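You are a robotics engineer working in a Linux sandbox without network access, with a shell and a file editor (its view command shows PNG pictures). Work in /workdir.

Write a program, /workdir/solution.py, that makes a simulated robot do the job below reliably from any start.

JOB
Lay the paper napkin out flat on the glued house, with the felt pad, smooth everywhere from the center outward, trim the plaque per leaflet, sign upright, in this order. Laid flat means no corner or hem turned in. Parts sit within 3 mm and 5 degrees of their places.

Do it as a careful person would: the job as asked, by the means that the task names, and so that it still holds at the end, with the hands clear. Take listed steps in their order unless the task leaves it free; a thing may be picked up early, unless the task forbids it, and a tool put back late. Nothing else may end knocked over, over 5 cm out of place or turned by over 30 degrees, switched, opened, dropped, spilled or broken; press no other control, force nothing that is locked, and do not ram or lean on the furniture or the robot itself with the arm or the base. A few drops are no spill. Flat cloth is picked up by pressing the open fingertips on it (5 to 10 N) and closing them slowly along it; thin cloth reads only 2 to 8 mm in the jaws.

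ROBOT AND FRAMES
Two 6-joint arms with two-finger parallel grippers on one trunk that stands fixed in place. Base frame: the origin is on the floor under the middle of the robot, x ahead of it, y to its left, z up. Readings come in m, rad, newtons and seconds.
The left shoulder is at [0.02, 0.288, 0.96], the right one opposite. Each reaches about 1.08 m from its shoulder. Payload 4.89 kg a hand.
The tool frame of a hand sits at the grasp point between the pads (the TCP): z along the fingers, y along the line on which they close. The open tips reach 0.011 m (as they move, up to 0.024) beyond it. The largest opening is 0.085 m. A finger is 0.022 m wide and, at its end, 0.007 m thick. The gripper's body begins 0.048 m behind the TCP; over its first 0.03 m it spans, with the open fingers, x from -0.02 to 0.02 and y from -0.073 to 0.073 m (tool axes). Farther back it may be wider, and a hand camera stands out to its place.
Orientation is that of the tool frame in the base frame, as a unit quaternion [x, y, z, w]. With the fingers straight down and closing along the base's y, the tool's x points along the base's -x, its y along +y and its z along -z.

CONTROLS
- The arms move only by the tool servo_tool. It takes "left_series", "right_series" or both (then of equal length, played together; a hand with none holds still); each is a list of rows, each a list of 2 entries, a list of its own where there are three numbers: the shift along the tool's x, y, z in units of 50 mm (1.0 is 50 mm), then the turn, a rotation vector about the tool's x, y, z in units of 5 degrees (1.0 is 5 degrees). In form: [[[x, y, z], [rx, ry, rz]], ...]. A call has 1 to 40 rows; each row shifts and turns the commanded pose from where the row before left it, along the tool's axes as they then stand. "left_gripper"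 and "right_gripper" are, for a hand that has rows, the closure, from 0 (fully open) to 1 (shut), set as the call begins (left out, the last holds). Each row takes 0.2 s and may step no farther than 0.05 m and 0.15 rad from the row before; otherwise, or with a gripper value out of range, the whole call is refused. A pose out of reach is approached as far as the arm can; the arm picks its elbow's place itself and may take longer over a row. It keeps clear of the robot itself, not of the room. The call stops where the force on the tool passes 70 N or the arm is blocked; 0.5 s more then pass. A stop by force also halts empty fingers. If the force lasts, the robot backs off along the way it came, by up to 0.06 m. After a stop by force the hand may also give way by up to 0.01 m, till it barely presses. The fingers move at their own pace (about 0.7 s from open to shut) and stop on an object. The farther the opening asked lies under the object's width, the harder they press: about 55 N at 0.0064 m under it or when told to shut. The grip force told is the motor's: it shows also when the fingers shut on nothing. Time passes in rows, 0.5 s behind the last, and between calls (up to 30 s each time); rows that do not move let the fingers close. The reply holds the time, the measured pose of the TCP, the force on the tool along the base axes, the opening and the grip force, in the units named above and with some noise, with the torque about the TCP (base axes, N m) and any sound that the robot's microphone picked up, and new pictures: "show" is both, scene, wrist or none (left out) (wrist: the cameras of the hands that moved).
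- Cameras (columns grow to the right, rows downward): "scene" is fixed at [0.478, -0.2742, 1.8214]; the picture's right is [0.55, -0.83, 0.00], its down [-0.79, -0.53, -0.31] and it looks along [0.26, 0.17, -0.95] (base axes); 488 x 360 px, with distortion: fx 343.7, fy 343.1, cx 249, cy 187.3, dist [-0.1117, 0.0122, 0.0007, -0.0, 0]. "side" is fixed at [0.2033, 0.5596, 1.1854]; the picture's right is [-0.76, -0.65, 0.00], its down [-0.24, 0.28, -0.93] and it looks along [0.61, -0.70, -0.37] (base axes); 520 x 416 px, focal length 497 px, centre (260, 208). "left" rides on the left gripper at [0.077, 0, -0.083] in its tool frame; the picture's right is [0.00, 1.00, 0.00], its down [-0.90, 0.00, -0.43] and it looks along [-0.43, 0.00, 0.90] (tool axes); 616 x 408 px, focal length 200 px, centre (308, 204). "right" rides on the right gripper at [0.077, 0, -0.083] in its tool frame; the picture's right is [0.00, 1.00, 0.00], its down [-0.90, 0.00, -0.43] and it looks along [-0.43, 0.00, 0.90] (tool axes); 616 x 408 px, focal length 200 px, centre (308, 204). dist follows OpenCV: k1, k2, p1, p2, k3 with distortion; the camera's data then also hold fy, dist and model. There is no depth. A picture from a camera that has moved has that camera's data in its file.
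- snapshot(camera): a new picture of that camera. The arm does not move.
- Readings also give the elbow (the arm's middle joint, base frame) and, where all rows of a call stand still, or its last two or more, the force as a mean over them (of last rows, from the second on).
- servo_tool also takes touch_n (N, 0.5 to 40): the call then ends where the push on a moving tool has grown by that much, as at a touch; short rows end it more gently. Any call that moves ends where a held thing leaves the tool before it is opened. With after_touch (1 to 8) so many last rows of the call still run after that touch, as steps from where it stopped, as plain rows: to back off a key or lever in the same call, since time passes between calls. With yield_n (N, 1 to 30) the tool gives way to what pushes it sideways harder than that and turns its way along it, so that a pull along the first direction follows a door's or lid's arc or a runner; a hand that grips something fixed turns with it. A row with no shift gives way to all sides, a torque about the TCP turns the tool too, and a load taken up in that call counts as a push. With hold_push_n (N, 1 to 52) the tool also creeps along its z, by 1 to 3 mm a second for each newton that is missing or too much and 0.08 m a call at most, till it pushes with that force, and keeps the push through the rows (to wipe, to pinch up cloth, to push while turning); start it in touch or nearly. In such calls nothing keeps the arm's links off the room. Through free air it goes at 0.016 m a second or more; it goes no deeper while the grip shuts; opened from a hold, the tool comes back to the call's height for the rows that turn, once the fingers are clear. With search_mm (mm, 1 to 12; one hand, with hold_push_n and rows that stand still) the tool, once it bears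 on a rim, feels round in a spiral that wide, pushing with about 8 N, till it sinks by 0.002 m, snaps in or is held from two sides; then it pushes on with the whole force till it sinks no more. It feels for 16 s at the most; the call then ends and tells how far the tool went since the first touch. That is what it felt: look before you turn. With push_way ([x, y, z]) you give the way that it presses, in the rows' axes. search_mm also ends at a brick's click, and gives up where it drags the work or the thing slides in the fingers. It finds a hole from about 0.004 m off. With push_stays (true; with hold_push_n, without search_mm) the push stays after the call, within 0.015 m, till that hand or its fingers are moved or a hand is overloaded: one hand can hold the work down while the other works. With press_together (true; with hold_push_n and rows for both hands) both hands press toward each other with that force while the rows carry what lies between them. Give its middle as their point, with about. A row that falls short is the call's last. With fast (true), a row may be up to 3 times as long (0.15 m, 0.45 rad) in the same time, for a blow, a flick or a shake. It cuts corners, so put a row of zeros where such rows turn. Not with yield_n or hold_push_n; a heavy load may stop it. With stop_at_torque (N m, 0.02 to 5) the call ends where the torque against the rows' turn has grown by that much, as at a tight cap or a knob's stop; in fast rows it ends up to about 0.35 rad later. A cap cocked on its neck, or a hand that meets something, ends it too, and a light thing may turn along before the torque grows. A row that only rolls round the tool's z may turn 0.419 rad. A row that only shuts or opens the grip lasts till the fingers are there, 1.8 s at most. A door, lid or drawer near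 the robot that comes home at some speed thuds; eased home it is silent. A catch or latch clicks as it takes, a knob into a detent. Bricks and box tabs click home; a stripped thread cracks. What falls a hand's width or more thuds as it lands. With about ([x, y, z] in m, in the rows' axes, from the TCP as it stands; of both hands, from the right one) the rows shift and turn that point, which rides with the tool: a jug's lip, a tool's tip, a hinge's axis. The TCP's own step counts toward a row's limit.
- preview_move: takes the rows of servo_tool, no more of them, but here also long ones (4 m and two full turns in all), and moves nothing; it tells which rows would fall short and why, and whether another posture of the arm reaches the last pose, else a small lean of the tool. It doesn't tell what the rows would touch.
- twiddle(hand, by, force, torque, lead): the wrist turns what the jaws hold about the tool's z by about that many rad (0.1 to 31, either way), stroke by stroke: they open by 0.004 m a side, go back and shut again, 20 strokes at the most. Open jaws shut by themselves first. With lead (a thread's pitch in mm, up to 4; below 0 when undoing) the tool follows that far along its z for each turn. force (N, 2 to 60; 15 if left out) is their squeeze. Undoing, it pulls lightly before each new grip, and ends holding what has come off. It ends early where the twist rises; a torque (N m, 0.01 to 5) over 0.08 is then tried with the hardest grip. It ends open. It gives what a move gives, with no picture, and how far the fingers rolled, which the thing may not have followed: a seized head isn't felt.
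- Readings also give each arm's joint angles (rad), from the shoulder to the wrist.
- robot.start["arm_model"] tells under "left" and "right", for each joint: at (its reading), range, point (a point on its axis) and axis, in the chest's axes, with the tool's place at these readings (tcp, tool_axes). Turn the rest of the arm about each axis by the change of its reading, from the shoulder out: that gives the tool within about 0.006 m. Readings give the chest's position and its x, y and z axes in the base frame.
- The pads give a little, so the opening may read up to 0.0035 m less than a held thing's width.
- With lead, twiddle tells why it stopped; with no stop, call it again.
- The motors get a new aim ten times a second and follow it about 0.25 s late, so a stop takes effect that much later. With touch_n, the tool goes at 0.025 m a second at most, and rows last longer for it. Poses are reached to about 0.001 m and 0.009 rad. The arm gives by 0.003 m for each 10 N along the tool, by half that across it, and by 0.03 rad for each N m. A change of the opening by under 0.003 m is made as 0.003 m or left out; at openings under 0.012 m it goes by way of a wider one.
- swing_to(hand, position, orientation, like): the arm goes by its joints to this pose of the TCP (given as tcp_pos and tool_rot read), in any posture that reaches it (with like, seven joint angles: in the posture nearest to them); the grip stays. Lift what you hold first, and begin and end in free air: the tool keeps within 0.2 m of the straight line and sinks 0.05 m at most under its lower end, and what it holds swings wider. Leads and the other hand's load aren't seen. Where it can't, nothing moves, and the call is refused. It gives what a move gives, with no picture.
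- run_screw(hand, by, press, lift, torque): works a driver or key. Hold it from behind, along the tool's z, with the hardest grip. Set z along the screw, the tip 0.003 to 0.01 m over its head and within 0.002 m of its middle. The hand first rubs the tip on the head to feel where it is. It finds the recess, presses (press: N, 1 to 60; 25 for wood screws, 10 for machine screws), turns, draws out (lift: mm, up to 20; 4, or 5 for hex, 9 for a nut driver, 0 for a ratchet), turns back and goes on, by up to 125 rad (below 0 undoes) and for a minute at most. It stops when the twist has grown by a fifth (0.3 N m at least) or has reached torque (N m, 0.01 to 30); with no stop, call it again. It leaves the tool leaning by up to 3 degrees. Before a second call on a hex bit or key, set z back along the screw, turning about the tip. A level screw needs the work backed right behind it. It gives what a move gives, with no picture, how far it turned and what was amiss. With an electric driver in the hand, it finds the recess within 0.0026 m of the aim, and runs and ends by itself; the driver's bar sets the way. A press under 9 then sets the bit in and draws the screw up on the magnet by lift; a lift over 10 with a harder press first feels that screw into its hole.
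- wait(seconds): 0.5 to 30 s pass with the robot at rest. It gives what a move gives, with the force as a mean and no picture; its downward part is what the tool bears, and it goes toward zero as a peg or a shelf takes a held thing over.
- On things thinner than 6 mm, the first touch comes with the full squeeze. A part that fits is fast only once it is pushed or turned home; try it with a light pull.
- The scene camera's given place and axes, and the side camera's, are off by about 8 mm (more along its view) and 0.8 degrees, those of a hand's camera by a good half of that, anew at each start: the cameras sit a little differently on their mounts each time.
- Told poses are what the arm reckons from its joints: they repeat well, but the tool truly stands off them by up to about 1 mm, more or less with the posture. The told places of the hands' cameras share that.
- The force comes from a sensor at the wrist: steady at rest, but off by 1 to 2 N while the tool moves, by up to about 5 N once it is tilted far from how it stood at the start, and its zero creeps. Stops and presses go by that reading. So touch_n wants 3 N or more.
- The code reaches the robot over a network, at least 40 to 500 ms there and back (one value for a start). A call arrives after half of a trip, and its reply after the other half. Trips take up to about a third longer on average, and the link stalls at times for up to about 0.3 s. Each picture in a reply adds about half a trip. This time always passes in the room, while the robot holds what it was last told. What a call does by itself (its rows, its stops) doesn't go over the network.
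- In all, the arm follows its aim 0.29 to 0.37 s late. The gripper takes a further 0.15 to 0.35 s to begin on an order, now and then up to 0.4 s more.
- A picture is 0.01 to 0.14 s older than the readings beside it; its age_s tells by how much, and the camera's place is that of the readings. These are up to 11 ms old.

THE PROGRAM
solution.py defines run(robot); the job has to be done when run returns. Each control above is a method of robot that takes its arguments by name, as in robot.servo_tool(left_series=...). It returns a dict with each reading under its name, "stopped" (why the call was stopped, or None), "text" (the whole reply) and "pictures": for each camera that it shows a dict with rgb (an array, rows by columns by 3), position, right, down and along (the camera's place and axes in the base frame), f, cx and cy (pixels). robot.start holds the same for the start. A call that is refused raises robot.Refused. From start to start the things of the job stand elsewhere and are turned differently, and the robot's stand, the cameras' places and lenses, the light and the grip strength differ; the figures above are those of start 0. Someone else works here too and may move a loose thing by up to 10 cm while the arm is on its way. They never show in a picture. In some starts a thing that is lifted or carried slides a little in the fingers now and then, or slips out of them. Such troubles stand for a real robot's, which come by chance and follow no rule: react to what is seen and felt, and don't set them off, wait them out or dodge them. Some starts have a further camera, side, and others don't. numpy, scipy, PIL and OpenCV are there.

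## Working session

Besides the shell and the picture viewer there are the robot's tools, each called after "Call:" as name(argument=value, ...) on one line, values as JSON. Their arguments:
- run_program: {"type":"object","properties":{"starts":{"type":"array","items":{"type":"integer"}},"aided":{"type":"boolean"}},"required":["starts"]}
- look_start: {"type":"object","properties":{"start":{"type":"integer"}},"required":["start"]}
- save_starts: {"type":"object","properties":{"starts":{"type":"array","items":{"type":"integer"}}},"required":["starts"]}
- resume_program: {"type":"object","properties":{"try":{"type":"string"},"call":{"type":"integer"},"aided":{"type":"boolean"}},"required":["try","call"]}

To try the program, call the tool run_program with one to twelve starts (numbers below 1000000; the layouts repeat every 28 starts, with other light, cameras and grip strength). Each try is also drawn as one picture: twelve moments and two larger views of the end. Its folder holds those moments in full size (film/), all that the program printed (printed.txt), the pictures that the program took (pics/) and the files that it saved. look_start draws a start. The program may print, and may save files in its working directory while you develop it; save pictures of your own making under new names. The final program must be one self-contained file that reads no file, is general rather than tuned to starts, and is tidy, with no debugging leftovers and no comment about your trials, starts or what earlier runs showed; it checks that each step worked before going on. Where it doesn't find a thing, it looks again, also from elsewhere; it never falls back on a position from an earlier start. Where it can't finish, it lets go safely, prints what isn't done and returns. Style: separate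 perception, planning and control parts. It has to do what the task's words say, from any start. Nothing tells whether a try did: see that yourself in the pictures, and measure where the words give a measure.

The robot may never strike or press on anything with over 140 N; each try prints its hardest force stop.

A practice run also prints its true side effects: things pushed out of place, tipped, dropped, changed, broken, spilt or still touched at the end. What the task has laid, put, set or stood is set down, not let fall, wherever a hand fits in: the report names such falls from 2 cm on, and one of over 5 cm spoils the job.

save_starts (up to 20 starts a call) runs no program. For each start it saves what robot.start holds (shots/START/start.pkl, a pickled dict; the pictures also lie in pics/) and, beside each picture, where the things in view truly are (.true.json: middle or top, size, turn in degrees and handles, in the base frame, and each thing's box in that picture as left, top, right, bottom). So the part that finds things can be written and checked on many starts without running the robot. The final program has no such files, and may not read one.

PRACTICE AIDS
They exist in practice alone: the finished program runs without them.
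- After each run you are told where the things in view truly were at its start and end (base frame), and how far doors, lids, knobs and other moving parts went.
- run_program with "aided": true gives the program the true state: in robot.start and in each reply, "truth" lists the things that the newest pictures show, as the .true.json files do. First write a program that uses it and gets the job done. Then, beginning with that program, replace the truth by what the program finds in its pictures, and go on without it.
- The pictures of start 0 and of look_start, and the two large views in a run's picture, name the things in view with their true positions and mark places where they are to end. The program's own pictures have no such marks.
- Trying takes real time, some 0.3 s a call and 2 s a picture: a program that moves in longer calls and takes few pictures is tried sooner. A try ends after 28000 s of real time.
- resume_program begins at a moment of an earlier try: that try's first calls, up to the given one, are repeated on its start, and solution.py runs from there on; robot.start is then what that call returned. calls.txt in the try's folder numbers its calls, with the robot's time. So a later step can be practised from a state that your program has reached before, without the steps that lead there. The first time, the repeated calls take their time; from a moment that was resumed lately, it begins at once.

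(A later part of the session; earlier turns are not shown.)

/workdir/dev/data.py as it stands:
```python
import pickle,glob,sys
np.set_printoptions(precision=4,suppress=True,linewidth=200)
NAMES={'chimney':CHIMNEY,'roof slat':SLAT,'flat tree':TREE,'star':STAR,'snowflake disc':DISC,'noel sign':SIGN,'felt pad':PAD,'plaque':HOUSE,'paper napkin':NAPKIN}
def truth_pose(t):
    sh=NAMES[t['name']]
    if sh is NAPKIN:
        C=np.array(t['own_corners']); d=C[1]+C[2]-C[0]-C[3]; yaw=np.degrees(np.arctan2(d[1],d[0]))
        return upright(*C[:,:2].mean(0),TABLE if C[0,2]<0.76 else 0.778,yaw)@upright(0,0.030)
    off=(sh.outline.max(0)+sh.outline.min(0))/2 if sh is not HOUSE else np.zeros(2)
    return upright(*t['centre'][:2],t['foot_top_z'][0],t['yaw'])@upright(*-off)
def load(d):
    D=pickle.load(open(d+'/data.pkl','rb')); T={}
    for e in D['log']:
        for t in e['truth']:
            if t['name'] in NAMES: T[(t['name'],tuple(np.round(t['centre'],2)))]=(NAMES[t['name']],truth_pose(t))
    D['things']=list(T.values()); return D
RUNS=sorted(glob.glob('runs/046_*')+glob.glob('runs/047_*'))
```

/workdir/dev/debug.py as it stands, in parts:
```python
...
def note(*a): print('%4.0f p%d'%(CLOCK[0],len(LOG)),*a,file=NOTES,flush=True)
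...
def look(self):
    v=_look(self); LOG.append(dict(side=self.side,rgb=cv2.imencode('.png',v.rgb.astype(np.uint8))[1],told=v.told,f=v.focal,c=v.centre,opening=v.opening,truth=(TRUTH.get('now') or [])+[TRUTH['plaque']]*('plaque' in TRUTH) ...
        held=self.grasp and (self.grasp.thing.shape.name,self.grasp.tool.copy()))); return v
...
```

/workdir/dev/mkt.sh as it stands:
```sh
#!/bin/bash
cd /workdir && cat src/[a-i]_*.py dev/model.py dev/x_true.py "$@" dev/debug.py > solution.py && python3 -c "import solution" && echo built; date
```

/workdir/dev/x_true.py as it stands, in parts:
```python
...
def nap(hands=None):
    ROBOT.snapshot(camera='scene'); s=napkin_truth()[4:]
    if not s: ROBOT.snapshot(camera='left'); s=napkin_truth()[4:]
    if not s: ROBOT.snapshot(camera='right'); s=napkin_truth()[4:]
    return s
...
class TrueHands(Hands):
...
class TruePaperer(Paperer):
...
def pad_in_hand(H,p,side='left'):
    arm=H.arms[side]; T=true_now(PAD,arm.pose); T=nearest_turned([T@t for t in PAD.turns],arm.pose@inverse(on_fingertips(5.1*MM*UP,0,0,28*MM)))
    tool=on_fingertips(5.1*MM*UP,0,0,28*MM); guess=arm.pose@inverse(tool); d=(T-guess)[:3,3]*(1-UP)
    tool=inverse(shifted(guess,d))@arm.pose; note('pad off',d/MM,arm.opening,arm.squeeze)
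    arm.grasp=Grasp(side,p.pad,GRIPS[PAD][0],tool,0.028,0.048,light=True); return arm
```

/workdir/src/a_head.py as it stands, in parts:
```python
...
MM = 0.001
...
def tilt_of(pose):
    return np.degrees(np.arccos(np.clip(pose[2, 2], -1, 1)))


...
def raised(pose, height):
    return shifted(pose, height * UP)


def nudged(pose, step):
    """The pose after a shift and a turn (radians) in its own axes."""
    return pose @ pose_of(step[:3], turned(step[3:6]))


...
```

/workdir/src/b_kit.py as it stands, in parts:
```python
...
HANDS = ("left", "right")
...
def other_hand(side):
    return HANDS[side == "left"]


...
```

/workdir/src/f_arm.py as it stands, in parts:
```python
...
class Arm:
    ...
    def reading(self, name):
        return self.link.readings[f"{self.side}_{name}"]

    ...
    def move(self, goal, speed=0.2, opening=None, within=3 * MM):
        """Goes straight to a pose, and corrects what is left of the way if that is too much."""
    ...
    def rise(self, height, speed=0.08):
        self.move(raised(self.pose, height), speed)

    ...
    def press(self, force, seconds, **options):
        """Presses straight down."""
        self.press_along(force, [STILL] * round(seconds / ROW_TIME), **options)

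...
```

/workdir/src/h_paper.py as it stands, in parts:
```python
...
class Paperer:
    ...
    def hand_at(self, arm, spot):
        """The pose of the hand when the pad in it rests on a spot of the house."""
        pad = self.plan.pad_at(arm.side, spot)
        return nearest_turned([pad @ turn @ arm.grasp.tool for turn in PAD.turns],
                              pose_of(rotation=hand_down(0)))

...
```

```bash
cd /workdir; ls runs | tail -14; ls runs/075*_99 2>/dev/null || ls runs/$(ls runs | tail -1); cat dev/lib.py dev/x_true.py dev/show.py dev/ed.py
```

```text
073_start13
074_start13
075_start105
075_start106
075_start109
075_start110
075_start84
075_start86
075_start87
075_start91
075_start93
075_start94
075_start97
075_start99
calls.txt
film
film.png
log.pkl
notes.txt
pics
printed.txt
solution.py
import glob as _g
exec(''.join(open(f).read() for f in sorted(_g.glob('/workdir/src/[a-e]_*.py')))+open('/workdir/dev/data.py').read())
import time
def mkviews(D):
    eyes={}; V=[]
    for e in D['log']:
        h=e['side']
        if h not in eyes: eyes[h]=Eye(inverse(e['tool'])@camera_pose(e['picture']))
        v=View(e['picture'],eyes[h],e['opening']); v.tag=e['tag']; v.side=h; V.append(v)
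    for h in eyes: eyes[h].wood=table_tint([v for v in V if v.side==h and v.tag=='survey'])
    return eyes,V
def err(shape,p,T):
    d=inverse(T)@p; per=360/shape.symmetry
    return d[:2,3]*1e3,(yaw_of(d)+per/2)%per-per/2
def calibrated(D,show=False):
    eyes,V=mkviews(D); P={}; I=np.eye(4)
    f=sightings(HOUSE,[v for v in V if v.tag=='survey'],WORKTOP,count=2)[0]
    for h in HANDS:
        g=fit_pose([(HOUSE,I)],f.pose,[v for v in V if v.side==h and v.tag=='calib'],searches=(16,8,4,2),calibrate=True)
        g=fit_pose([(HOUSE,I),(BOARD,I)],g.pose,[v for v in V if v.side==h and v.tag in('calib','survey')],searches=(4,2,2),calibrate=True)
        P[h]=g.pose; T=[T for s,T in D['things'] if s is HOUSE][0]
        if show: print(h,eyes[h].wood.round(2),'%.2f %.2f'%(f.support,g.support),'cam',(eyes[h].error[:3,3]*1e3).round(1),np.degrees(turn_of(eyes[h].error)).round(2),'house',np.round(g.pose[:2,3]*1e3-T[:2,3]*1e3,1),'%.2f'%err(HOUSE,g.pose,T)[1])
    return eyes,V,P
def cached(d):
    import os
    if not os.path.exists(d+'/cal.pkl'):
        D=load(d); eyes,V,P=calibrated(D); pickle.dump(({h:eyes[h].error for h in eyes},P),open(d+'/cal.pkl','wb'))
    D=load(d); eyes,V=mkviews(D); E,P=pickle.load(open(d+'/cal.pkl','rb'))
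    for h in eyes: eyes[h].error=E[h]
    return D,eyes,V,P
def overlay(v,things,s=2,mask=True):
    im=cv2.resize(v.rgb[...,::-1].astype(np.uint8),None,fx=s,fy=s,interpolation=cv2.INTER_CUBIC); cl=v.clear()
    if mask:
        c,_=cv2.findContours(cv2.resize(v.clear(0),None,fx=s,fy=s,interpolation=cv2.INTER_NEAREST),cv2.RETR_LIST,cv2.CHAIN_APPROX_NONE); cv2.drawContours(im,c,-1,(0,255,255),1)
    for sh,T in things:
        for p in contour(sh,T,v,cl)[1]: cv2.circle(im,tuple(np.round((p*s-0.5)*16).astype(int)),12,(255,0,255),-1,shift=4)
    return im
def sheet(ims,cols,name='v/a.png'):
    H=max(i.shape[0] for i in ims); W=max(i.shape[1] for i in ims); M=np.zeros((-(-len(ims)//cols)*H,cols*W,3),np.uint8)
    for k,i in enumerate(ims): M[k//cols*H:k//cols*H+i.shape[0],k%cols*W:k%cols*W+i.shape[1]]=i if i.ndim==3 else i[...,None]
    cv2.imwrite('/workdir/'+name,M)
SHAPES={s.name:s for s in NAMES.values()}
def logviews(d):
    V=[]
    for e in pickle.load(open(glob.glob('/workdir/runs/'+d)[0]+'/log.pkl','rb')):
        v=View.__new__(View); t=e['told']
        View.__init__(v,dict(rgb=cv2.imdecode(e['rgb'],1),position=t[:3,3],right=t[:3,0],down=t[:3,1],along=t[:3,2],f=e['f'],cx=e['c'][0],cy=e['c'][1]),Eye(**e['eye']),e['opening'])
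        v.side=e['side']; v.truth=e['truth']; v.held=e['held']; V.append(v)
    return V
# truth-driven stand-ins for the perception, for experiments that may be resumed
def true_all(robot):
    seen={}
    for cam in('scene',):
        for k,t in enumerate(robot.snapshot(camera=cam).get('truth',[])):
            if t['name'] in NAMES: seen.setdefault(t['name'],[]).append(t)
    return seen
def nap(hands=None):
    ROBOT.snapshot(camera='scene'); s=napkin_truth()[4:]
    if not s: ROBOT.snapshot(camera='left'); s=napkin_truth()[4:]
    if not s: ROBOT.snapshot(camera='right'); s=napkin_truth()[4:]
    return s
def true_now(shape,near):
    for cam in('scene','left','right'):
        T=[truth_pose(t) for t in ROBOT.snapshot(camera=cam).get('truth',[]) if NAMES.get(t['name']) is shape]
        if T: return min(T,key=lambda p:distance(p,near))
    return near
class TrueHands(Hands):
    def __init__(s,robot):
        global ROBOT; ROBOT=robot
        st=dict(robot.start); st.update(robot.servo_tool(left_series=[STILL]) if 'left_tcp_pos' not in st else {})
        st.setdefault('arm_model',MODEL); st.setdefault('chest position',CHEST)
        st['pictures']={h:robot.snapshot(camera=h)['pictures'][h] for h in HANDS}; robot.start=st
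        Hands.__init__(s,robot)
        for a in s.arms.values(): a.eye.wood=np.array([0.28,0.45])
        seen=true_all(robot); P=truth_pose(seen['plaque'][0])
        loose=[Thing(NAMES[n],truth_pose(t)) for n in seen if n!='plaque' for t in seen[n]]
        inland=Area((0.62,-0.4),(0.9,0.4),0.005).points.reshape(-1,2)
        s.bench=Bench({h:P for h in HANDS},loose,np.array([[2.,2.,0.8]]),inland)
        s.planner=Planner(s.bench,{h:a.kinematics for h,a in s.arms.items()})
    def locate(s,thing,side=None):
        p=true_now(thing.shape,thing.pose); thing.pose=nearest_turned([p@t for t in thing.shape.turns],thing.pose)
        if thing.shape is NAPKIN: thing.pose[2,3]=s.bench.floor_at(p[:3,3])
    def still_there(s,arm,thing): s.locate(thing); return True
    def check_hold(s,arm): pass
    def follow_plaque(s,side=None,height=.21):
        P=true_now(HOUSE,s.bench.plaque['left']); s.bench.plaque={h:P for h in HANDS}; return P,None
class TruePaperer(Paperer):
    def __init__(s,hands):
        Paperer.__init__(s,hands); s.print=True
        if s.napkin.pose[2,3]>TABLE+.02: s.bench.loose.remove(s.napkin)
    def inspect(s,side=None):
        P=s.hands.follow_plaque()[0]; s.hands.locate(s.napkin); s.lies=inverse(raised(P,HOUSE_TOP))@s.napkin.pose; s.flat=True
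        note('inspect',nap()); return True
    def photo(s,side='left'):
        s.hands.look_on(s.bench.plaque['left'][:3,3]+HOUSE_TOP*UP,0.16,side); note('photo',nap())
def pad_in_hand(H,p,side='left'):
    arm=H.arms[side]; T=true_now(PAD,arm.pose); T=nearest_turned([T@t for t in PAD.turns],arm.pose@inverse(on_fingertips(5.1*MM*UP,0,0,28*MM)))
    tool=on_fingertips(5.1*MM*UP,0,0,28*MM); guess=arm.pose@inverse(tool); d=(T-guess)[:3,3]*(1-UP)
    tool=inverse(shifted(guess,d))@arm.pose; note('pad off',d/MM,arm.opening,arm.squeeze)
    arm.grasp=Grasp(side,p.pad,GRIPS[PAD][0],tool,0.028,0.048,light=True); return arm
exec(open('/workdir/dev/lib.py').read())
V=logviews(sys.argv[1]); ims=[]
for p in map(int,sys.argv[3:]):
    v=V[p-1]; th=[(SHAPES[v.held[0]],v.tool@inverse(v.held[1]))] if v.held else []
    im=overlay(v,th,1,False); cv2.putText(im,'p%d'%p,(5,20),0,0.6,(0,255,0),2); ims.append(im)
sheet(ims,int(sys.argv[2]))
def sub(f,a,b,n=1):
    f='/workdir/src/'+f; s=open(f).read(); assert s.count(a)>=1,(f,a); open(f,'w').write(s.replace(a,b) if n==0 else s.replace(a,b,n))
def cut(f,a,b,new=''):
    f='/workdir/src/'+f; s=open(f).read(); i=s.index(a); j=s.index(b,i+1) if b else len(s); open(f,'w').write(s[:i]+new+s[j:])
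```

```bash
cd /workdir; for s in 84 97 110 86 87 91 93 94 99 105 106 109; do echo "== $s"; grep -n -B4 -A3 -E "SLIP|THUD" runs/075_start$s/notes.txt | cut -c1-170 | head -24; done 2>/dev/null | head -120
```

```text
== 84
123- 675 p49 grip 0.014 43.1 [ 0.2 -0.3 -0.4] rot0.5 F[ 0.   0.5 -0.2] 
124- 676 p50 held roof slat 0.79 0.83 (1.9 -0.6 -0.0 | 0.0 -0.0 -0.6) (1.0 -0.3 -0.9 | 0.1 0.9 -0.8)
125- 676 p50   true [-0.3 1.9 -0.6 yaw-0.5 tilt0]
126- 680 p50 STOP stopped in row 7 (right hand): the held thing left the tool; the commanded pose is now the measured one
127: 680 p50 SLIP the roof slat slipped from the right hand
128- 687 p51 again roof slat None [('0.63', '[8.9 -0.1 0.0 yaw-0.0 tilt90]'), ('0.27', '[6.3 38.4 0.0 yaw-0.0 tilt90]')]
129- 689 p52 again roof slat None [('0.31', '[-9.2 -1.3 0.0 yaw0.0 tilt90]')]
130- 689 p52 again roof slat 0 []
== 97
132- 677 p55 grip 0.0139 29.6 [-0.7  0.4  0.1] rot0.6 F[ 0.  -0.1 -1. ] 
133- 679 p56 held roof slat 0.87 0.90 (0.2 1.3 -0.0 | -0.0 -0.0 -0.4) (-2.5 1.1 -3.0 | -0.3 1.7 -0.3)
134- 679 p56   true [1.1 -1.1 -0.1 yaw0.2 tilt0]
135- 681 p56 STOP stopped in row 4 (right hand): the held thing left the tool; the commanded pose is now the measured one
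136: 681 p56 SLIP the roof slat slipped from the right hand
137- 686 p57 again roof slat None [('0.27', '[-3.7 -7.9 0.0 yaw-0.1 tilt90]')]
138- 686 p57 again roof slat 0 []
139- 686 p57 again roof slat 1 []
== 110
107- 654 p42 grip 0.022 33.7 [-1.6 -0.3 -0.4] rot0.3 F[-0.3  0.4  0.9] 
108- 656 p43 held chimney 0.96 0.99 (-0.2 0.9 -0.1 | -0.0 -0.0 0.7) (-0.1 4.2 -3.5 | 2.1 -0.2 0.7)
109- 656 p43   true [-0.2 1.5 0.1 yaw0.4 tilt0]
110- 660 p43 STOP stopped in row 7 (right hand): the held thing left the tool; the commanded pose is now the measured one
111: 660 p43 SLIP the chimney slipped from the right hand
112- 666 p44 again chimney None [('0.32', '[0.2 0.1 0.0 yaw-8.6 tilt90]')]
113- 666 p44 again chimney 0 []
114- 666 p44 again chimney 1 []
== 86
== 87
== 91
== 93
== 94
== 99
== 105
182- 816 p73 grip 0.0415 53.9 [0.1 1.2 0. ] rot0.3 F[ 0.4 -0.3  1. ] 
183- 818 p74 held snowflake disc 1.00 1.00 (-0.6 1.1 -0.1 | 0.0 0.0 -0.0) (1.5 0.3 -2.8 | 0.0 -0.1 -0.0)
184- 818 p74   true [-1.2 -0.1 -0.0 yaw0.5 tilt0]
185- 820 p74 STOP stopped in row 7 (left hand): the held thing left the tool; the commanded pose is now the measured one
186: 820 p74 SLIP the snowflake disc slipped from the left hand
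187- 832 p75 again snowflake disc None [('0.86', '[-0.7 0.9 0.0 yaw25.6 tilt0]')]
188- 833 p76 again snowflake disc None [('0.93', '[-0.6 0.6 0.0 yaw-16.6 tilt0]'), ('0.14', '[-100.1 32.7 0.0 yaw8.7 tilt0]')]
189- 833 p76 fetch snowflake disc right Grip(x=0, y=0, yaw=20, width=42, tips=4, cost=0.0) lean -0 cost 0.0 
== 106
== 109
```

```bash
cd /workdir; cat runs/075_start84/printed.txt | cut -c1-400 | head -30; for s in 99 109 91; do echo == $s; grep -E "stroke|half" runs/075_start$s/notes.txt | cut -c1-150; done
```

```text
the roof slat slipped from the right hand; trying again
Stopped: the roof slat was not found. Not done: fitting the roof slat, fitting the roof slat, fitting the tree, fitting the tree, fitting the snowflake disc, fitting the star, fitting the sign.
== 99
 348 p27 stroke [-43.  -11.7] [-0.4  0.8  6. ] nap d[ 0.9 -2. ] rot-0 L[ 0  3 -5  1] z[0 1 2 5] top6 open1.0
 360 p27 stroke [-43.  -41.3] [-0.5  1.1  6. ] 
 370 p27 stroke [-43.  18.] [0.  0.9 5.9] nap d[ 1.3 -2.3] rot-0 L[ 0  3 -7  0] z[0 1 2 6] top6 open1.0
 381 p27 stroke [-43. -71.] [-0.6  1.   6.1] 
 391 p27 stroke [-28.7  34. ] [-0.3  0.5  5.9] nap d[ 1.1 -2.5] rot0 L[ 0  3 -7 -1] z[0 1 2 5] top6 open1.0
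 402 p27 stroke [-14.3 -71. ] [-0.6  0.7  5.8] 
 413 p27 stroke [-14.3  50. ] [-0.5  0.9  5.7] nap d[ 1.3 -2.3] rot-0 L[ 0  3 -7  0] z[0 0 2 5] top6 open1.0
 421 p27 half nap d[ 253.8 -430.6] rot86 L[ -2 -28 -19  -8] z[-776 -778 -756 -775] top-750 open0.82
 512 p33 stroke [ 43.  -11.7] [ 0.3 -0.9  5.8] 
 521 p33 stroke [ 43.  -41.3] [ 0.3 -0.7  5.4] nap d[ 253.8 -430.6] rot86 L[ -2 -28 -19  -8] z[-776 -778 -756 -775] top-750 open0.82
 532 p33 stroke [43. 18.] [ 0.5 -0.8  5.9] 
 543 p33 stroke [ 43. -71.] [ 0.4 -0.6  5.8] nap d[ 253.8 -430.6] rot86 L[ -2 -28 -19  -8] z[-776 -778 -756 -775] top-750 open0.82
 553 p33 stroke [28.7 34. ] [ 0.3 -0.9  6. ] 
 564 p33 stroke [ 14.3 -71. ] [ 0.  -1.   5.9] nap d[ 253.8 -430.6] rot86 L[ -2 -28 -19  -8] z[-776 -778 -756 -775] top-750 open0.82
 575 p33 stroke [14.3 50. ] [ 0.6 -0.4  5.8] 
 586 p33 stroke [ 6. 66.] [ 0.8 -1.1  6.2] nap d[ 253.8 -430.6] rot86 L[ -2 -28 -19  -8] z[-776 -778 -756 -775] top-750 open0.82
 595 p33 half nap d[ 253.8 -430.6] rot86 L[ -2 -28 -19  -8] z[-776 -778 -756 -775] top-750 open0.82
== 109
 397 p27 stroke [-43.  -11.7] [1.3 2.  5.6] nap d[ 3.4 -1.1] rot1 L[ 0  1 -3  1] z[0 0 3 2] top5 open1.0
 410 p27 stroke [-43.  -41.3] [1.3 2.1 6.7] 
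 421 p27 stroke [-43.  18.] [1.1 2.  6.3] nap d[ 3.5 -1.3] rot1 L[ 0  1 -4  0] z[0 0 3 6] top6 open1.0
 433 p27 stroke [-43. -71.] [1.1 1.9 6.8] 
 445 p27 stroke [-28.7  34. ] [1.6 2.  5.3] nap d[ 4.3 -1.6] rot1 L[ 0  1 -8 -3] z[0 0 2 2] top5 open1.0
 458 p27 stroke [-14.3 -71. ] [1.2 2.3 5.3] 
 470 p27 stroke [-14.3  50. ] [1.5 2.1 5.1] nap d[ 4.8 -1.6] rot1 L[-2  1 -8 -3] z[6 0 3 1] top6 open1.0
 480 p27 half nap d[ 4.8 -1.6] rot1 L[-2  1 -8 -3] z[6 0 2 1] top6 open1.0
 565 p33 stroke [ 43.  -11.7] [-1.1  0.3  6.6] 
 576 p33 stroke [ 43.  -41.3] [-1.   0.8  6.9] nap d[4.6 2.9] rot-1 L[ -4  -3  -8 -13] z[12 16  2  0] top16 open0.97
 588 p33 stroke [43. 18.] [-1.   0.4  6.1] 
 600 p33 stroke [ 43. -71.] [-1.2  0.8  6.2] nap d[5.3 2.6] rot-2 L[ -4  -1  -8 -15] z[12 13  3  0] top13 open0.97
 612 p33 stroke [28.7 34. ] [-0.6  0.7  6.4] 
 623 p33 stroke [ 14.3 -71. ] [-1.   1.2  6.1] nap d[6.  3.4] rot-3 L[ -4  -1  -8 -18] z[11 12  3  0] top12 open0.97
 635 p33 stroke [14.3 50. ] [-0.7  1.   6.6] 
 648 p33 stroke [ 6. 66.] [-0.2  1.3  6.6] nap d[6.  3.4] rot-3 L[ -4  -1  -8 -18] z[11 12  3  0] top12 open0.97
 661 p33 half nap d[-523.8 -339.6] rot-121 L[-32 -25 -35 -26] z[315 264 202 247] top315 open0.2
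== 91
 348 p28 stroke [ 0. 66.] [-1.9  0.9  6.4] nap d[1.3 0.9] rot2 L[ -1  -3 -12  -1] z[1 2 4 8] top8 open1.0
 360 p28 stroke [14.3 50. ] [-1.9  1.2  6.5] 
 371 p28 stroke [-14.3  50. ] [-1.6  1.2  6.3] nap d[1.1 1.2] rot2 L[ -1  -4 -14  -1] z[2 4 4 5] top6 open1.0
 382 p28 stroke [28.7 34. ] [-1.   1.2  6.5] 
 393 p28 stroke [-28.7  34. ] [-1.4  0.8  6.1] nap d[1.1 1.2] rot2 L[ -1  -4 -14  -1] z[3 8 4 5] top8 open1.0
 404 p28 stroke [43. 18.] [-0.7  1.2  6. ] 
 413 p28 stroke [-43.  18.] [-1.3  1.   6.1] nap d[0.8 1.2] rot3 L[ -1  -5 -14  -2] z[3 9 4 5] top9 open1.0
 421 p28 half nap d[0.9 1.7] rot2 L[ -1  -4 -14  -2] z[ 1 13  4  5] top13 open0.99
 514 p34 stroke [-14.3 -71. ] [ 1.9 -0.9  5.3] 
 525 p34 stroke [ 14.3 -71. ] [ 2.1 -1.2  5.1] nap d[0.6 1.7] rot2 L[ -2  -5 -13  -2] z[0 7 2 0] top7 open1.0
 536 p34 stroke [ 43. -71.] [ 1.8 -1.6  5.9] 
 547 p34 stroke [-43. -71.] [ 1.7 -1.1  5.6] nap d[0.8 1.4] rot2 L[ -2  -4 -13  -2] z[1 6 2 0] top6 open0.98
 557 p34 stroke [ 43.  -41.3] [ 2.2 -1.1  5.3] 
 567 p34 stroke [-43.  -41.3] [ 1.6 -0.9  6.1] nap d[1.  1.4] rot2 L[ -2  -4 -12  -2] z[3 5 2 0] top5 open0.97
 576 p34 stroke [ 43. -18.] [ 1.7 -0.9  5.3] 
 585 p34 stroke [-43. -18.] [ 1.6 -1.1  5.6] nap d[1.  1.4] rot2 L[ -2  -4 -12  -2] z[3 5 3 0] top5 open0.97
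 595 p34 half nap d[0.6 1.2] rot2 L[ -2  -4 -13  -3] z[3 5 3 4] top5 open0.97
```

```bash
cd /workdir; awk '{print}' runs/075_start99/calls.txt | head -3 | cut -c1-200; grep -nE "^ *[0-9]+.* (40[89]|41[0-9]|42[01])\.[0-9]" runs/075_start99/calls.txt | cut -c1-170 | head -20; echo; grep -E " (64[4-9]|65[0-9]|66[01])\.[0-9]" runs/075_start109/calls.txt | cut -c1-170 | head -20; cat dev/x_path.py dev/x_1.py | head -60
```

```text
1 2.8 s servo_tool
2 3.0 s snapshot
3 5.6 s servo_tool
222:222 411.6 s servo_tool
223:223 412.8 s servo_tool
224:224 413.0 s snapshot
225:225 415.2 s servo_tool
226:226 417.3 s servo_tool
227:227 421.4 s servo_tool
228:228 421.6 s snapshot

310 646.3 s servo_tool
311 647.7 s servo_tool
312 648.1 s snapshot
313 651.0 s servo_tool
314 653.2 s servo_tool
315 654.7 s servo_tool
316 659.1 s servo_tool
317 660.6 s servo_tool
318 661.0 s snapshot
def path(p,arm,pts,N=4,speed=.022,log=1,hop=15*MM,settle=1.4):
    pts=np.array(pts,float)*MM; start=p.hand_at(arm,pts[0])
    arm.move(raised(start,hop),.1); arm.move(raised(start,.003),.05); arm.press(N,settle)
    for k,q in enumerate(pts[1:]):
        goal=shifted(arm.pose,(p.hand_at(arm,q)-arm.pose)[:3,3]*(1-UP)); arm.press_along(N,arm.rows_to(goal,speed))
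        if log and (k+1)%log==0: note('  to',q/MM,np.array(arm.reading('ft_force')),nap())
    arm.rise(hop); note('end',pts[-1]/MM,nap())
C=(0,-12)
def hand_for(p,arm,spot,way):
    pad=p.bench.plaque[arm.side]@upright(*np.array(spot)*MM,HOUSE_TOP+NAPKIN.height,heading(way)+90)
    want=0 if abs((p.bench.plaque[arm.side][:2,:2]@way)[1])>.7 else (-90 if arm.side=='left' else 90)
    return nearest_turned([pad@t@arm.grasp.tool for t in PAD.turns],pose_of(rotation=hand_down(want)))
def hold(p,holder,spot,way,spread=80,N=6):
    H=p.hands; pose=p.bench.plaque[holder.side]@on_fingertips(np.append(np.array(spot)*MM,HOUSE_TOP),heading(-np.array(way)),-62,spread*MM)
    H.travel(holder,raised(pose,HOVER),spread*MM,.15); holder.move(raised(pose,7*MM),.05,within=1*MM); holder.feel_to(raised(pose,-.01),3); holder.press(N,1.0,push_stays=True)
    note('hold',spot,feel(holder,pose),nap())
def lanes(p,arm,way,hspot,L,N=4,speed=.022,spread=80):
    H=p.hands; holder=H.arms[other_hand(arm.side)]; way=np.array(way,float)
    aside=raised(hand_for(p,arm,np.array(C)+60*way,way),HOVER); arm.move(raised(arm.pose,max(aside[2,3]-arm.pose[2,3],0)),.1); arm.move(aside,.12)
    hold(p,holder,hspot,way,spread)
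    for a,b in L:
        start=hand_for(p,arm,a,way); arm.move(raised(start,.015),.1); arm.move(raised(start,.003),.05); arm.press(N,1.2); s=nap()
        goal=shifted(arm.pose,(hand_for(p,arm,b,way)-arm.pose)[:3,3]*(1-UP)); arm.press_along(N,arm.rows_to(goal,speed)); f=np.array(arm.reading('ft_force'))
        arm.rise(.015); note('   dn',s); note(a,b,f,nap())
    arm.move(aside,.1); holder.rise(HOVER,.05); note('off',nap())
def flicks(p,arm,ends,s=10,N=4,speed=.022,settle=1.2):
    for e in ends:
        e=np.array(e,float); d=e-C; a=e-s*unit(d) if np.linalg.norm(d)>1 else e
        start=p.hand_at(arm,a*MM); arm.move(raised(start,.022),.1); arm.move(raised(start,.003),.05); arm.press(N,settle); t=nap()
        if s and a is not e:
            goal=shifted(arm.pose,(p.hand_at(arm,e*MM)-start)[:3,3]*(1-UP)); arm.press_along(N,arm.rows_to(goal,speed))
        arm.rise(.022); note(e,t[t.index('L'):t.index(' z')],'>',nap())
ENDS=[C,(0,28),(0,-55),(22,-12),(-22,-12),(22,25),(-22,-58),(-22,25),(22,-58),(0,64),(42,-62),(-42,0),(42,0),(-42,-62)]
def run(robot):
    H=TrueHands(robot); p=TruePaperer(H); arm=pad_in_hand(H,p); note(nap())
    for N,v,sg in [(4,.12,1),(4,.12,-1),(1.2,.022,1),(1.2,.022,-1),(12,.05,1),(12,.05,-1),(4,.003,1)]:
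        start=p.hand_at(arm,np.array([-6*sg,-35])*MM); arm.move(raised(start,.015),.1); arm.move(raised(start,.003),.05); arm.press(N,1.6)
        goal=shifted(arm.pose,(p.hand_at(arm,np.array([(18 if v>.01 else 4)*sg,-35])*MM)-start)[:3,3]*(1-UP)); arm.press_along(N,arm.rows_to(goal,v)); f=feel(arm,goal)
        arm.rise(.015); note(N,v,sg,f,arm.squeeze,nap())
    p.photo()
```

```bash
cd /workdir; sed -i 's/def check_hold(s,arm): pass/def check_hold(s,arm,view=None): pass/' dev/x_true.py
cat > dev/x_1.py <<'EOF'
def run(robot):
    H=TrueHands(robot); p=TruePaperer(H)
    hs=[h for h in HANDS if tilt_of(H.arms[h].pose)<150][0]; holder=H.arms[hs]
    arm=pad_in_hand(H,p,other_hand(hs)); note(hs,nap())
    arm.move(raised(p.hand_at(arm,p.plan.CENTRE),.015),.1); arm.move(raised(p.hand_at(arm,p.plan.CENTRE),.003),.05); arm.press(5.5,1.4,push_stays=True); note('pinned',nap())
    holder.look(); arm.look()
    holder.move(raised(holder.pose,5*MM),.02,within=1*MM); note('up5',np.array(holder.reading('ft_force')),nap()); holder.look(); arm.look()
    for k in range(3):
        holder.move(nudged(holder.pose,[0,0,-12*MM,0,0,0]),.03); note('back',np.array(holder.reading('ft_force')),nap()); holder.look(); arm.look()
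    arm.rise(.02); note('pad up',nap()); holder.rise(.03); note('up',nap()); holder.look(); arm.look()
EOF
dev/mkt.sh dev/x_path.py dev/x_1.py
```

```text
built
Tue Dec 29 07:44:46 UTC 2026
```

Call:
resume_program(try="075_start99", call=224, aided=true)

```text
start 99: the program ran to its end; ended at 437 s after 35 calls; force stops 0; side effects: ply is still touched; picture: runs/076_start99/film.png
truly, at the start (base frame, m): paper napkin middle [0.782, 0.172, 0.741], its own corners [[0.714, 0.226, 0.74], [0.714, 0.118, 0.74], [0.822, 0.118, 0.74], [0.822, 0.226, 0.741]], 100% lying open; glued house top [0.844, -0.04, 0.778], turned -90.0 degrees; felt pad middle [0.951, 0.248, 0.759], turned -100.0 degrees; plaque middle [0.856, -0.04, 0.759], turned -90.0 degrees; roof slat middle [0.921, -0.245, 0.756], turned 162.0 degrees; roof slat middle [0.691, -0.346, 0.756], turned -89.0 degrees; chimney middle [0.872, -0.495, 0.755], turned 178.0 degrees; flat tree middle [0.754, -0.36, 0.753], turned -1.0 degrees; flat tree middle [0.9, -0.327, 0.753], turned 83.0 degrees; star middle [0.799, -0.24, 0.75], turned -163.0 degrees; snowflake disc middle [0.743, 0.271, 0.75], turned -21.0 degrees; noel sign middle [0.766, -0.538, 0.75], turned -13.0 degrees
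truly, at the end (base frame, m): paper napkin middle [0.819, -0.066, 0.796], its own corners [[0.761, -0.02, 0.79], [0.779, -0.12, 0.795], [0.844, -0.108, 0.833], [0.847, -0.029, 0.779]], 64% lying open; glued house top [0.809, -0.026, 0.778], turned -89.0 degrees; felt pad middle [0.811, -0.026, 0.818], turned -179.0 degrees; plaque middle [0.821, -0.026, 0.759], turned -89.0 degrees; roof slat middle [0.921, -0.245, 0.756], turned 162.0 degrees; roof slat middle [0.691, -0.346, 0.756], turned -89.0 degrees; chimney middle [0.872, -0.495, 0.755], turned 178.0 degrees; flat tree middle [0.754, -0.36, 0.753], turned -1.0 degrees; flat tree middle [0.9, -0.327, 0.753], turned 83.0 degrees; star middle [0.799, -0.24, 0.75], turned -163.0 degrees; snowflake disc middle [0.743, 0.271, 0.75], turned -21.0 degrees; noel sign middle [0.766, -0.538, 0.75], turned -13.0 degrees; leaflet middle [1.18, -0.115, 0.873], turned -86.0 degrees; gold tree middle [0.727, 0.357, 0.772], turned -180.0 degrees
```

```bash
cd /workdir; cat runs/076_start99/notes.txt; python3 dev/show.py 076_start99 3 1 2 3 4 5 6 9 10 12
```

```text
 413 p0 pad off [1.  0.2 0. ] 0.0281 1.6
 413 p0 right d[ 1.3 -2.3] rot-0 L[ 0  3 -7  0] z[0 0 2 5] top6 open1.0
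 420 p0 pinned d[ 1.3 -2.3] rot-0 L[ 0  3 -7  0] z[0 0 2 5] top6 open1.0
 424 p2 up5 [-0.9  2.   0.2] d[ 1.  -1.8] rot0 L[ 0  3 -7  0] z[0 0 8 5] top10 open1.0
 426 p4 back [-2.3  5.2  0. ] d[ 7.5 -2.9] rot2 L[ -1  -2 -24 -10] z[12  5 14 25] top25 open0.91
 429 p6 back [-2.   4.1 -0.7] d[15.7  5.2] rot3 L[ -6 -22 -12 -11] z[15 18 19 12] top20 open0.8
 431 p8 back [-1.4  4.1 -0.5] d[22.9 10. ] rot4 L[ -9 -32 -11 -14] z[11 28 24  4] top30 open0.72
 434 p10 pad up d[27.  13.5] rot1 L[ -6 -33 -10 -22] z[12 18 25  1] top26 open0.69
 436 p10 up d[41.  15.9] rot4 L[ -6 -32 -12 -21] z[12 17 55  1] top56 open0.64
```

View /workdir/v/a.png

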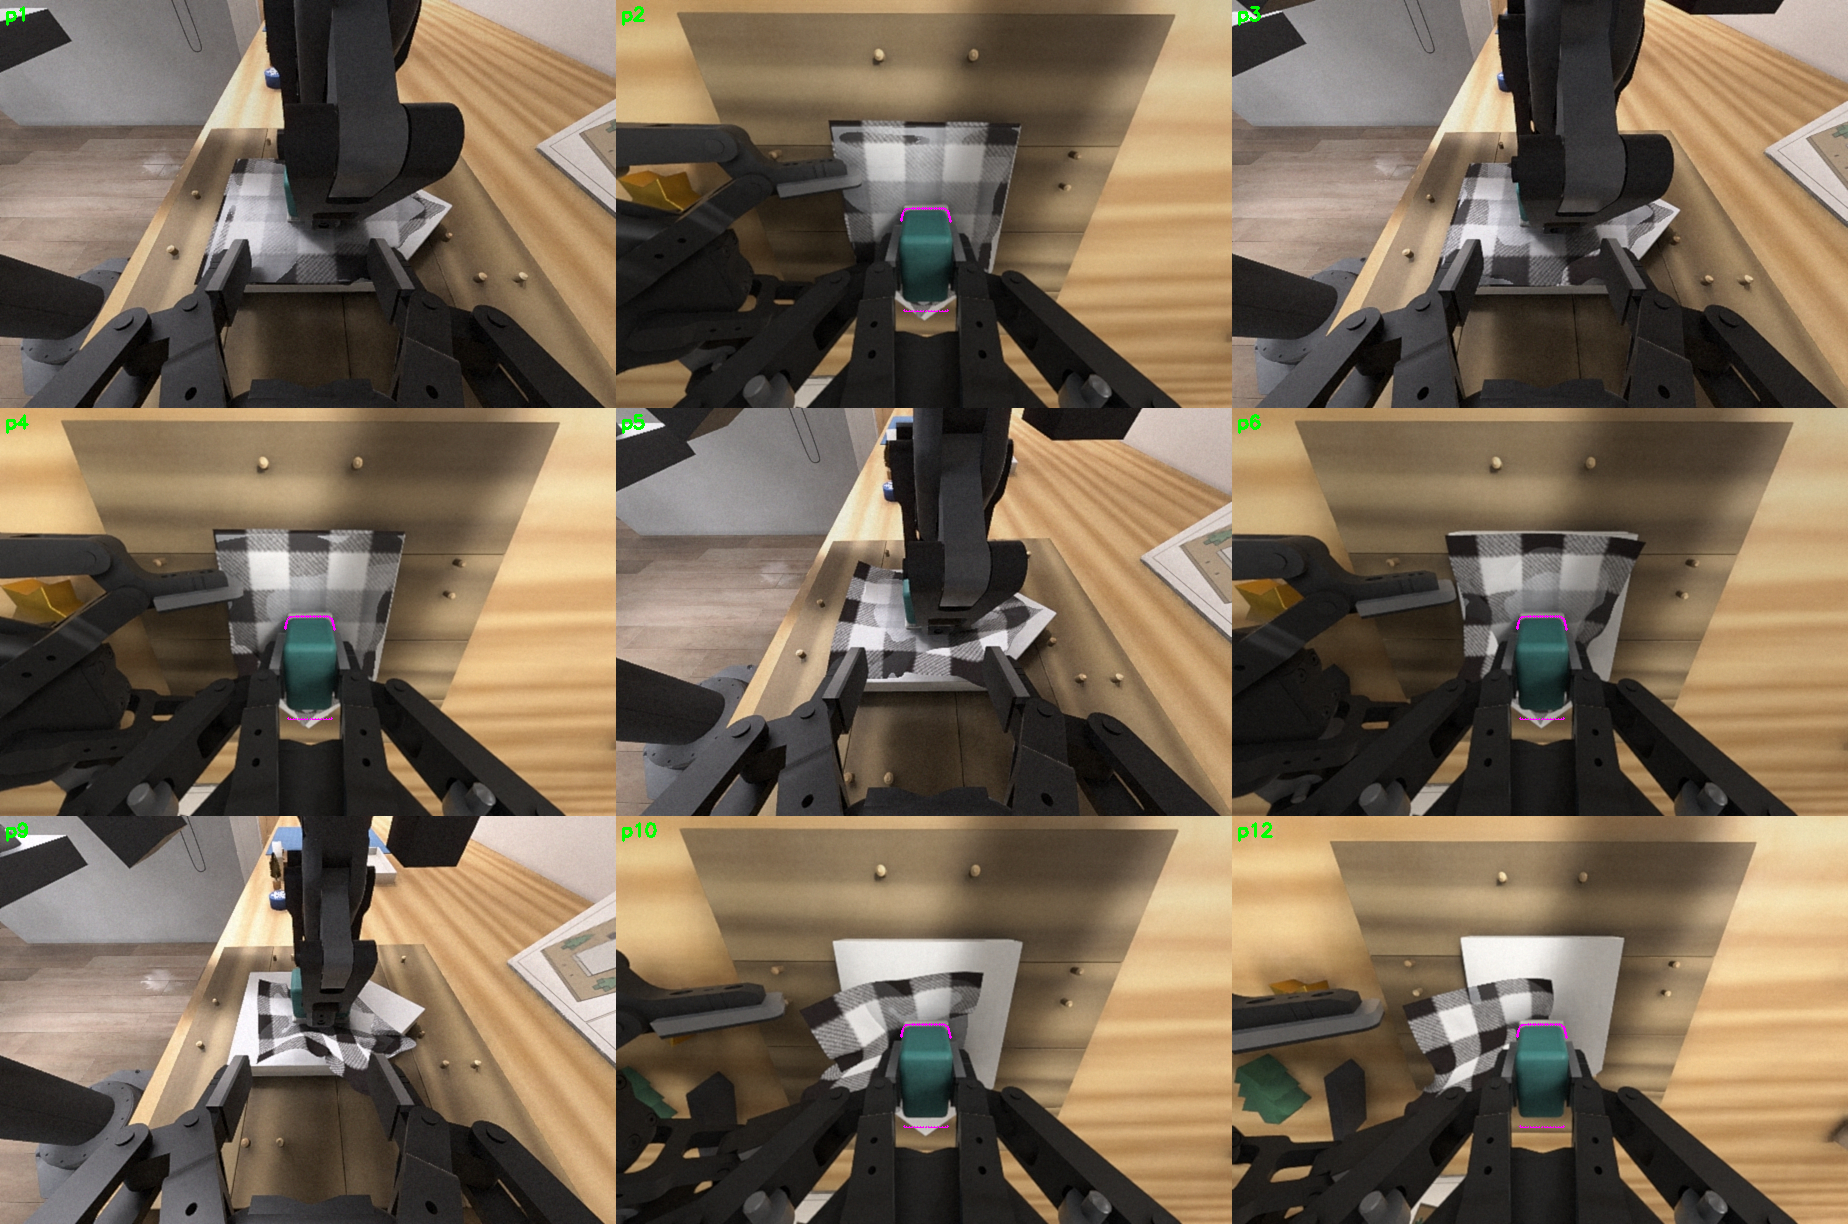

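```bash
cd /workdir; for s in 94 105 93 91; do echo == $s; grep -E "pinch|PRINT|follow|draw|shift" runs/075_start$s/notes.txt | head -9 | cut -c1-190; done; python3 dev/show.py 075_start94 3 17 18 19 20 21 22
```

```text
== 94
  84 p16 draw [-20.  10.   0.] [0.4 0.1 1.1] rot0.2 F[ 3.5 -0.2  0.5] 
  89 p17 follow right 0.81 (4.8 19.0 0.0 | 0.0 0.0 -0.8) [-1.4 1.2 0.0 yaw-0.5 tilt0] nap d[217.1  77.3] rot-176 L[0 0 0 0] z[-38 -38 -38 -37] top-35 open1.0
 126 p20 pinch left 0.0016 [0.4 0.  0.9] rot0.2 F[ 0.8 -0.3  4.6] 
 163 p21 follow left 0.75 (-0.1 0.3 0.0 | 0.0 0.0 0.0) [-1.4 -1.3 0.0 yaw-0.5 tilt0] nap d[-12.9  17.5] rot18 L[ -8 -53  -9  -1] z[0 0 4 0] top17 open0.9
 163 p21 PRINT 0.80 flaw 0.41 (1.9 2.4 0.0 | 0.0 0.0 3.0)
 716 p42 follow left 0.82 (-0.0 -0.1 0.0 | 0.0 0.0 0.0) [-1.3 -1.3 0.0 yaw-0.5 tilt0] nap d[-12.  15.] rot20 L[-11 -55 -21  -7] z[4 0 4 4] top11 open0.72
 716 p42 PRINT 0.28 flaw 0.81 (4.4 8.1 0.0 | 0.0 0.0 11.0)
 718 p43 follow left 0.80 (-0.2 0.2 0.0 | 0.0 0.0 -0.0) [-1.5 -1.4 0.0 yaw-0.5 tilt0] nap d[-12.  15.] rot20 L[-11 -55 -21  -7] z[4 0 4 4] top11 open0.72
 718 p43 PRINT 0.27 flaw 0.82 (5.0 8.6 0.0 | 0.0 0.0 12.5)
== 105
  89 p19 pinch left 0.0015 [ 0.6 -0.5  1.1] rot0.3 F[-0.5  0.1  4.7] 
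 120 p20 follow left 0.68 (0.1 -0.1 0.0 | 0.0 0.0 -0.0) [-0.5 0.0 0.0 yaw-0.1 tilt0] nap d[ 5.6 13.3] rot24 L[-11 -19 -11  -1] z[  0 -14   1   4] top16 open0.97
 120 p20 PRINT 0.68 flaw 0.51 (11.7 10.5 0.0 | 0.0 0.0 19.8)
 138 p20 pinch left 0.0015 [-0.2 -0.4  0.2] rot0.4 F[-1.7  1.3  6. ] 
 163 p21 follow left 0.70 (-0.4 -0.2 0.0 | 0.0 0.0 0.0) [-0.3 -0.4 0.0 yaw-0.0 tilt0] nap d[-2.2  1.9] rot-1 L[ -3  -5 -17  -2] z[0 0 1 6] top19 open0.93
 163 p21 PRINT 0.58 flaw 0.66 (-0.7 -1.0 0.0 | 0.0 0.0 -4.3)
 589 p39 follow left 0.65 (0.0 -0.1 0.0 | 0.0 0.0 -0.0) [-0.2 -0.4 0.0 yaw-0.1 tilt0] nap d[ 1.  -4.2] rot-2 L[  0  -1 -18  -2] z[ 5 -1  2  1] top5 open0.97
 589 p39 PRINT 0.60 flaw 0.76 (0.1 -4.7 0.0 | 0.0 0.0 -3.8)
 591 p40 follow left 0.65 (-0.3 0.1 0.0 | 0.0 0.0 -0.0) [-0.4 -0.7 0.0 yaw-0.1 tilt0] nap d[ 1.  -4.2] rot-2 L[  0  -1 -18  -2] z[ 5 -1  2  1] top5 open0.97
== 93
  73 p16 draw [-14.   4.   0.] [ 1.6 -0.8  0.9] rot0.4 F[ 3.7 -0.8  2.1] 
  77 p17 follow right 0.74 (12.9 -1.2 0.0 | 0.0 0.0 -0.5) [-1.3 1.4 0.0 yaw-0.0 tilt0] nap d[ 110.7 -212. ] rot95 L[0 0 0 1] z[-38 -38 -38 -37] top-35 open1.0
 108 p20 pinch left 0.0015 [ 0.6 -0.6  0.9] rot0.4 F[-1.  0.  6.] 
 141 p21 follow left 0.66 (0.1 0.0 0.0 | 0.0 0.0 0.0) [-0.7 -0.1 0.0 yaw0.1 tilt0] nap d[10.4  4.7] rot7 L[  0  -1 -13  -1] z[ 0  0  7 13] top13 open1.0
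 141 p21 PRINT 0.65 flaw 0.57 (8.5 5.2 0.0 | 0.0 0.0 6.5)
 154 p21 shift [-0.8 -0.6  0.9] rot0.3 F[-0.4 -0.9  3.5] 
 160 p22 follow left 0.67 (-0.3 0.0 0.0 | 0.0 0.0 0.0) [-0.4 -0.1 0.0 yaw0.1 tilt0] nap d[4.3 0.7] rot-0 L[ -1  -1 -21  -4] z[14  1 10 18] top18 open0.95
 160 p22 PRINT 0.71 flaw 0.65 (0.7 1.7 0.0 | 0.0 0.0 -0.8)
 633 p40 follow left 0.77 (0.5 -0.1 0.0 | 0.0 0.0 -0.1) [-0.9 0.0 0.0 yaw0.0 tilt0] nap d[2.2 2. ] rot-1 L[ -1  -1 -20  -2] z[1 9 6 5] top9 open0.96
== 91
  74 p16 draw [-38.  20.   0.] [ 0.8 -0.   0.9] rot0.4 F[ 2.7 -0.1  1.4] 
  78 p17 follow right 0.81 (-34.4 9.1 0.0 | 0.0 0.0 -1.3) [0.6 1.7 0.0 yaw0.2 tilt0] nap d[  1. 222.] rot-90 L[0 0 0 0] z[-38 -38 -38 -37] top-35 open1.0
  88 p17 draw [-2. 14.  0.] [ 0.1 -1.4  0.1] rot0.4 F[ 1.  -2.1 -0.7] 
  94 p18 follow right 0.77 (-1.3 14.5 0.0 | 0.0 0.0 0.3) [0.2 2.2 0.0 yaw-0.5 tilt0] nap d[  5.6 207.9] rot-91 L[0 0 0 0] z[-38 -38 -38 -37] top-35 open1.0
 121 p21 pinch left 0.0016 [ 0.4 -0.1  0.8] rot0.3 F[-0.2  0.   5.5] 
 148 p22 follow left 0.70 (0.8 0.1 0.0 | 0.0 0.0 0.0) [-0.8 1.7 0.0 yaw-0.5 tilt0] nap d[4.1 3.7] rot7 L[ 0 -1 -6  0] z[0 1 1 2] top12 open1.0
 148 p22 PRINT 0.56 flaw 0.54 (5.8 2.6 0.0 | 0.0 0.0 5.8)
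 160 p22 shift [0.8 0.5 1.1] rot0.5 F[ 0.9 -0.3  3.4] 
 165 p23 follow left 0.67 (-0.4 0.1 0.0 | 0.0 0.0 -0.0) [-1.2 1.8 0.0 yaw-0.5 tilt0] nap d[0.  1.7] rot1 L[-1 -3 -7  0] z[ 5  8  3 11] top17 open1.0
```

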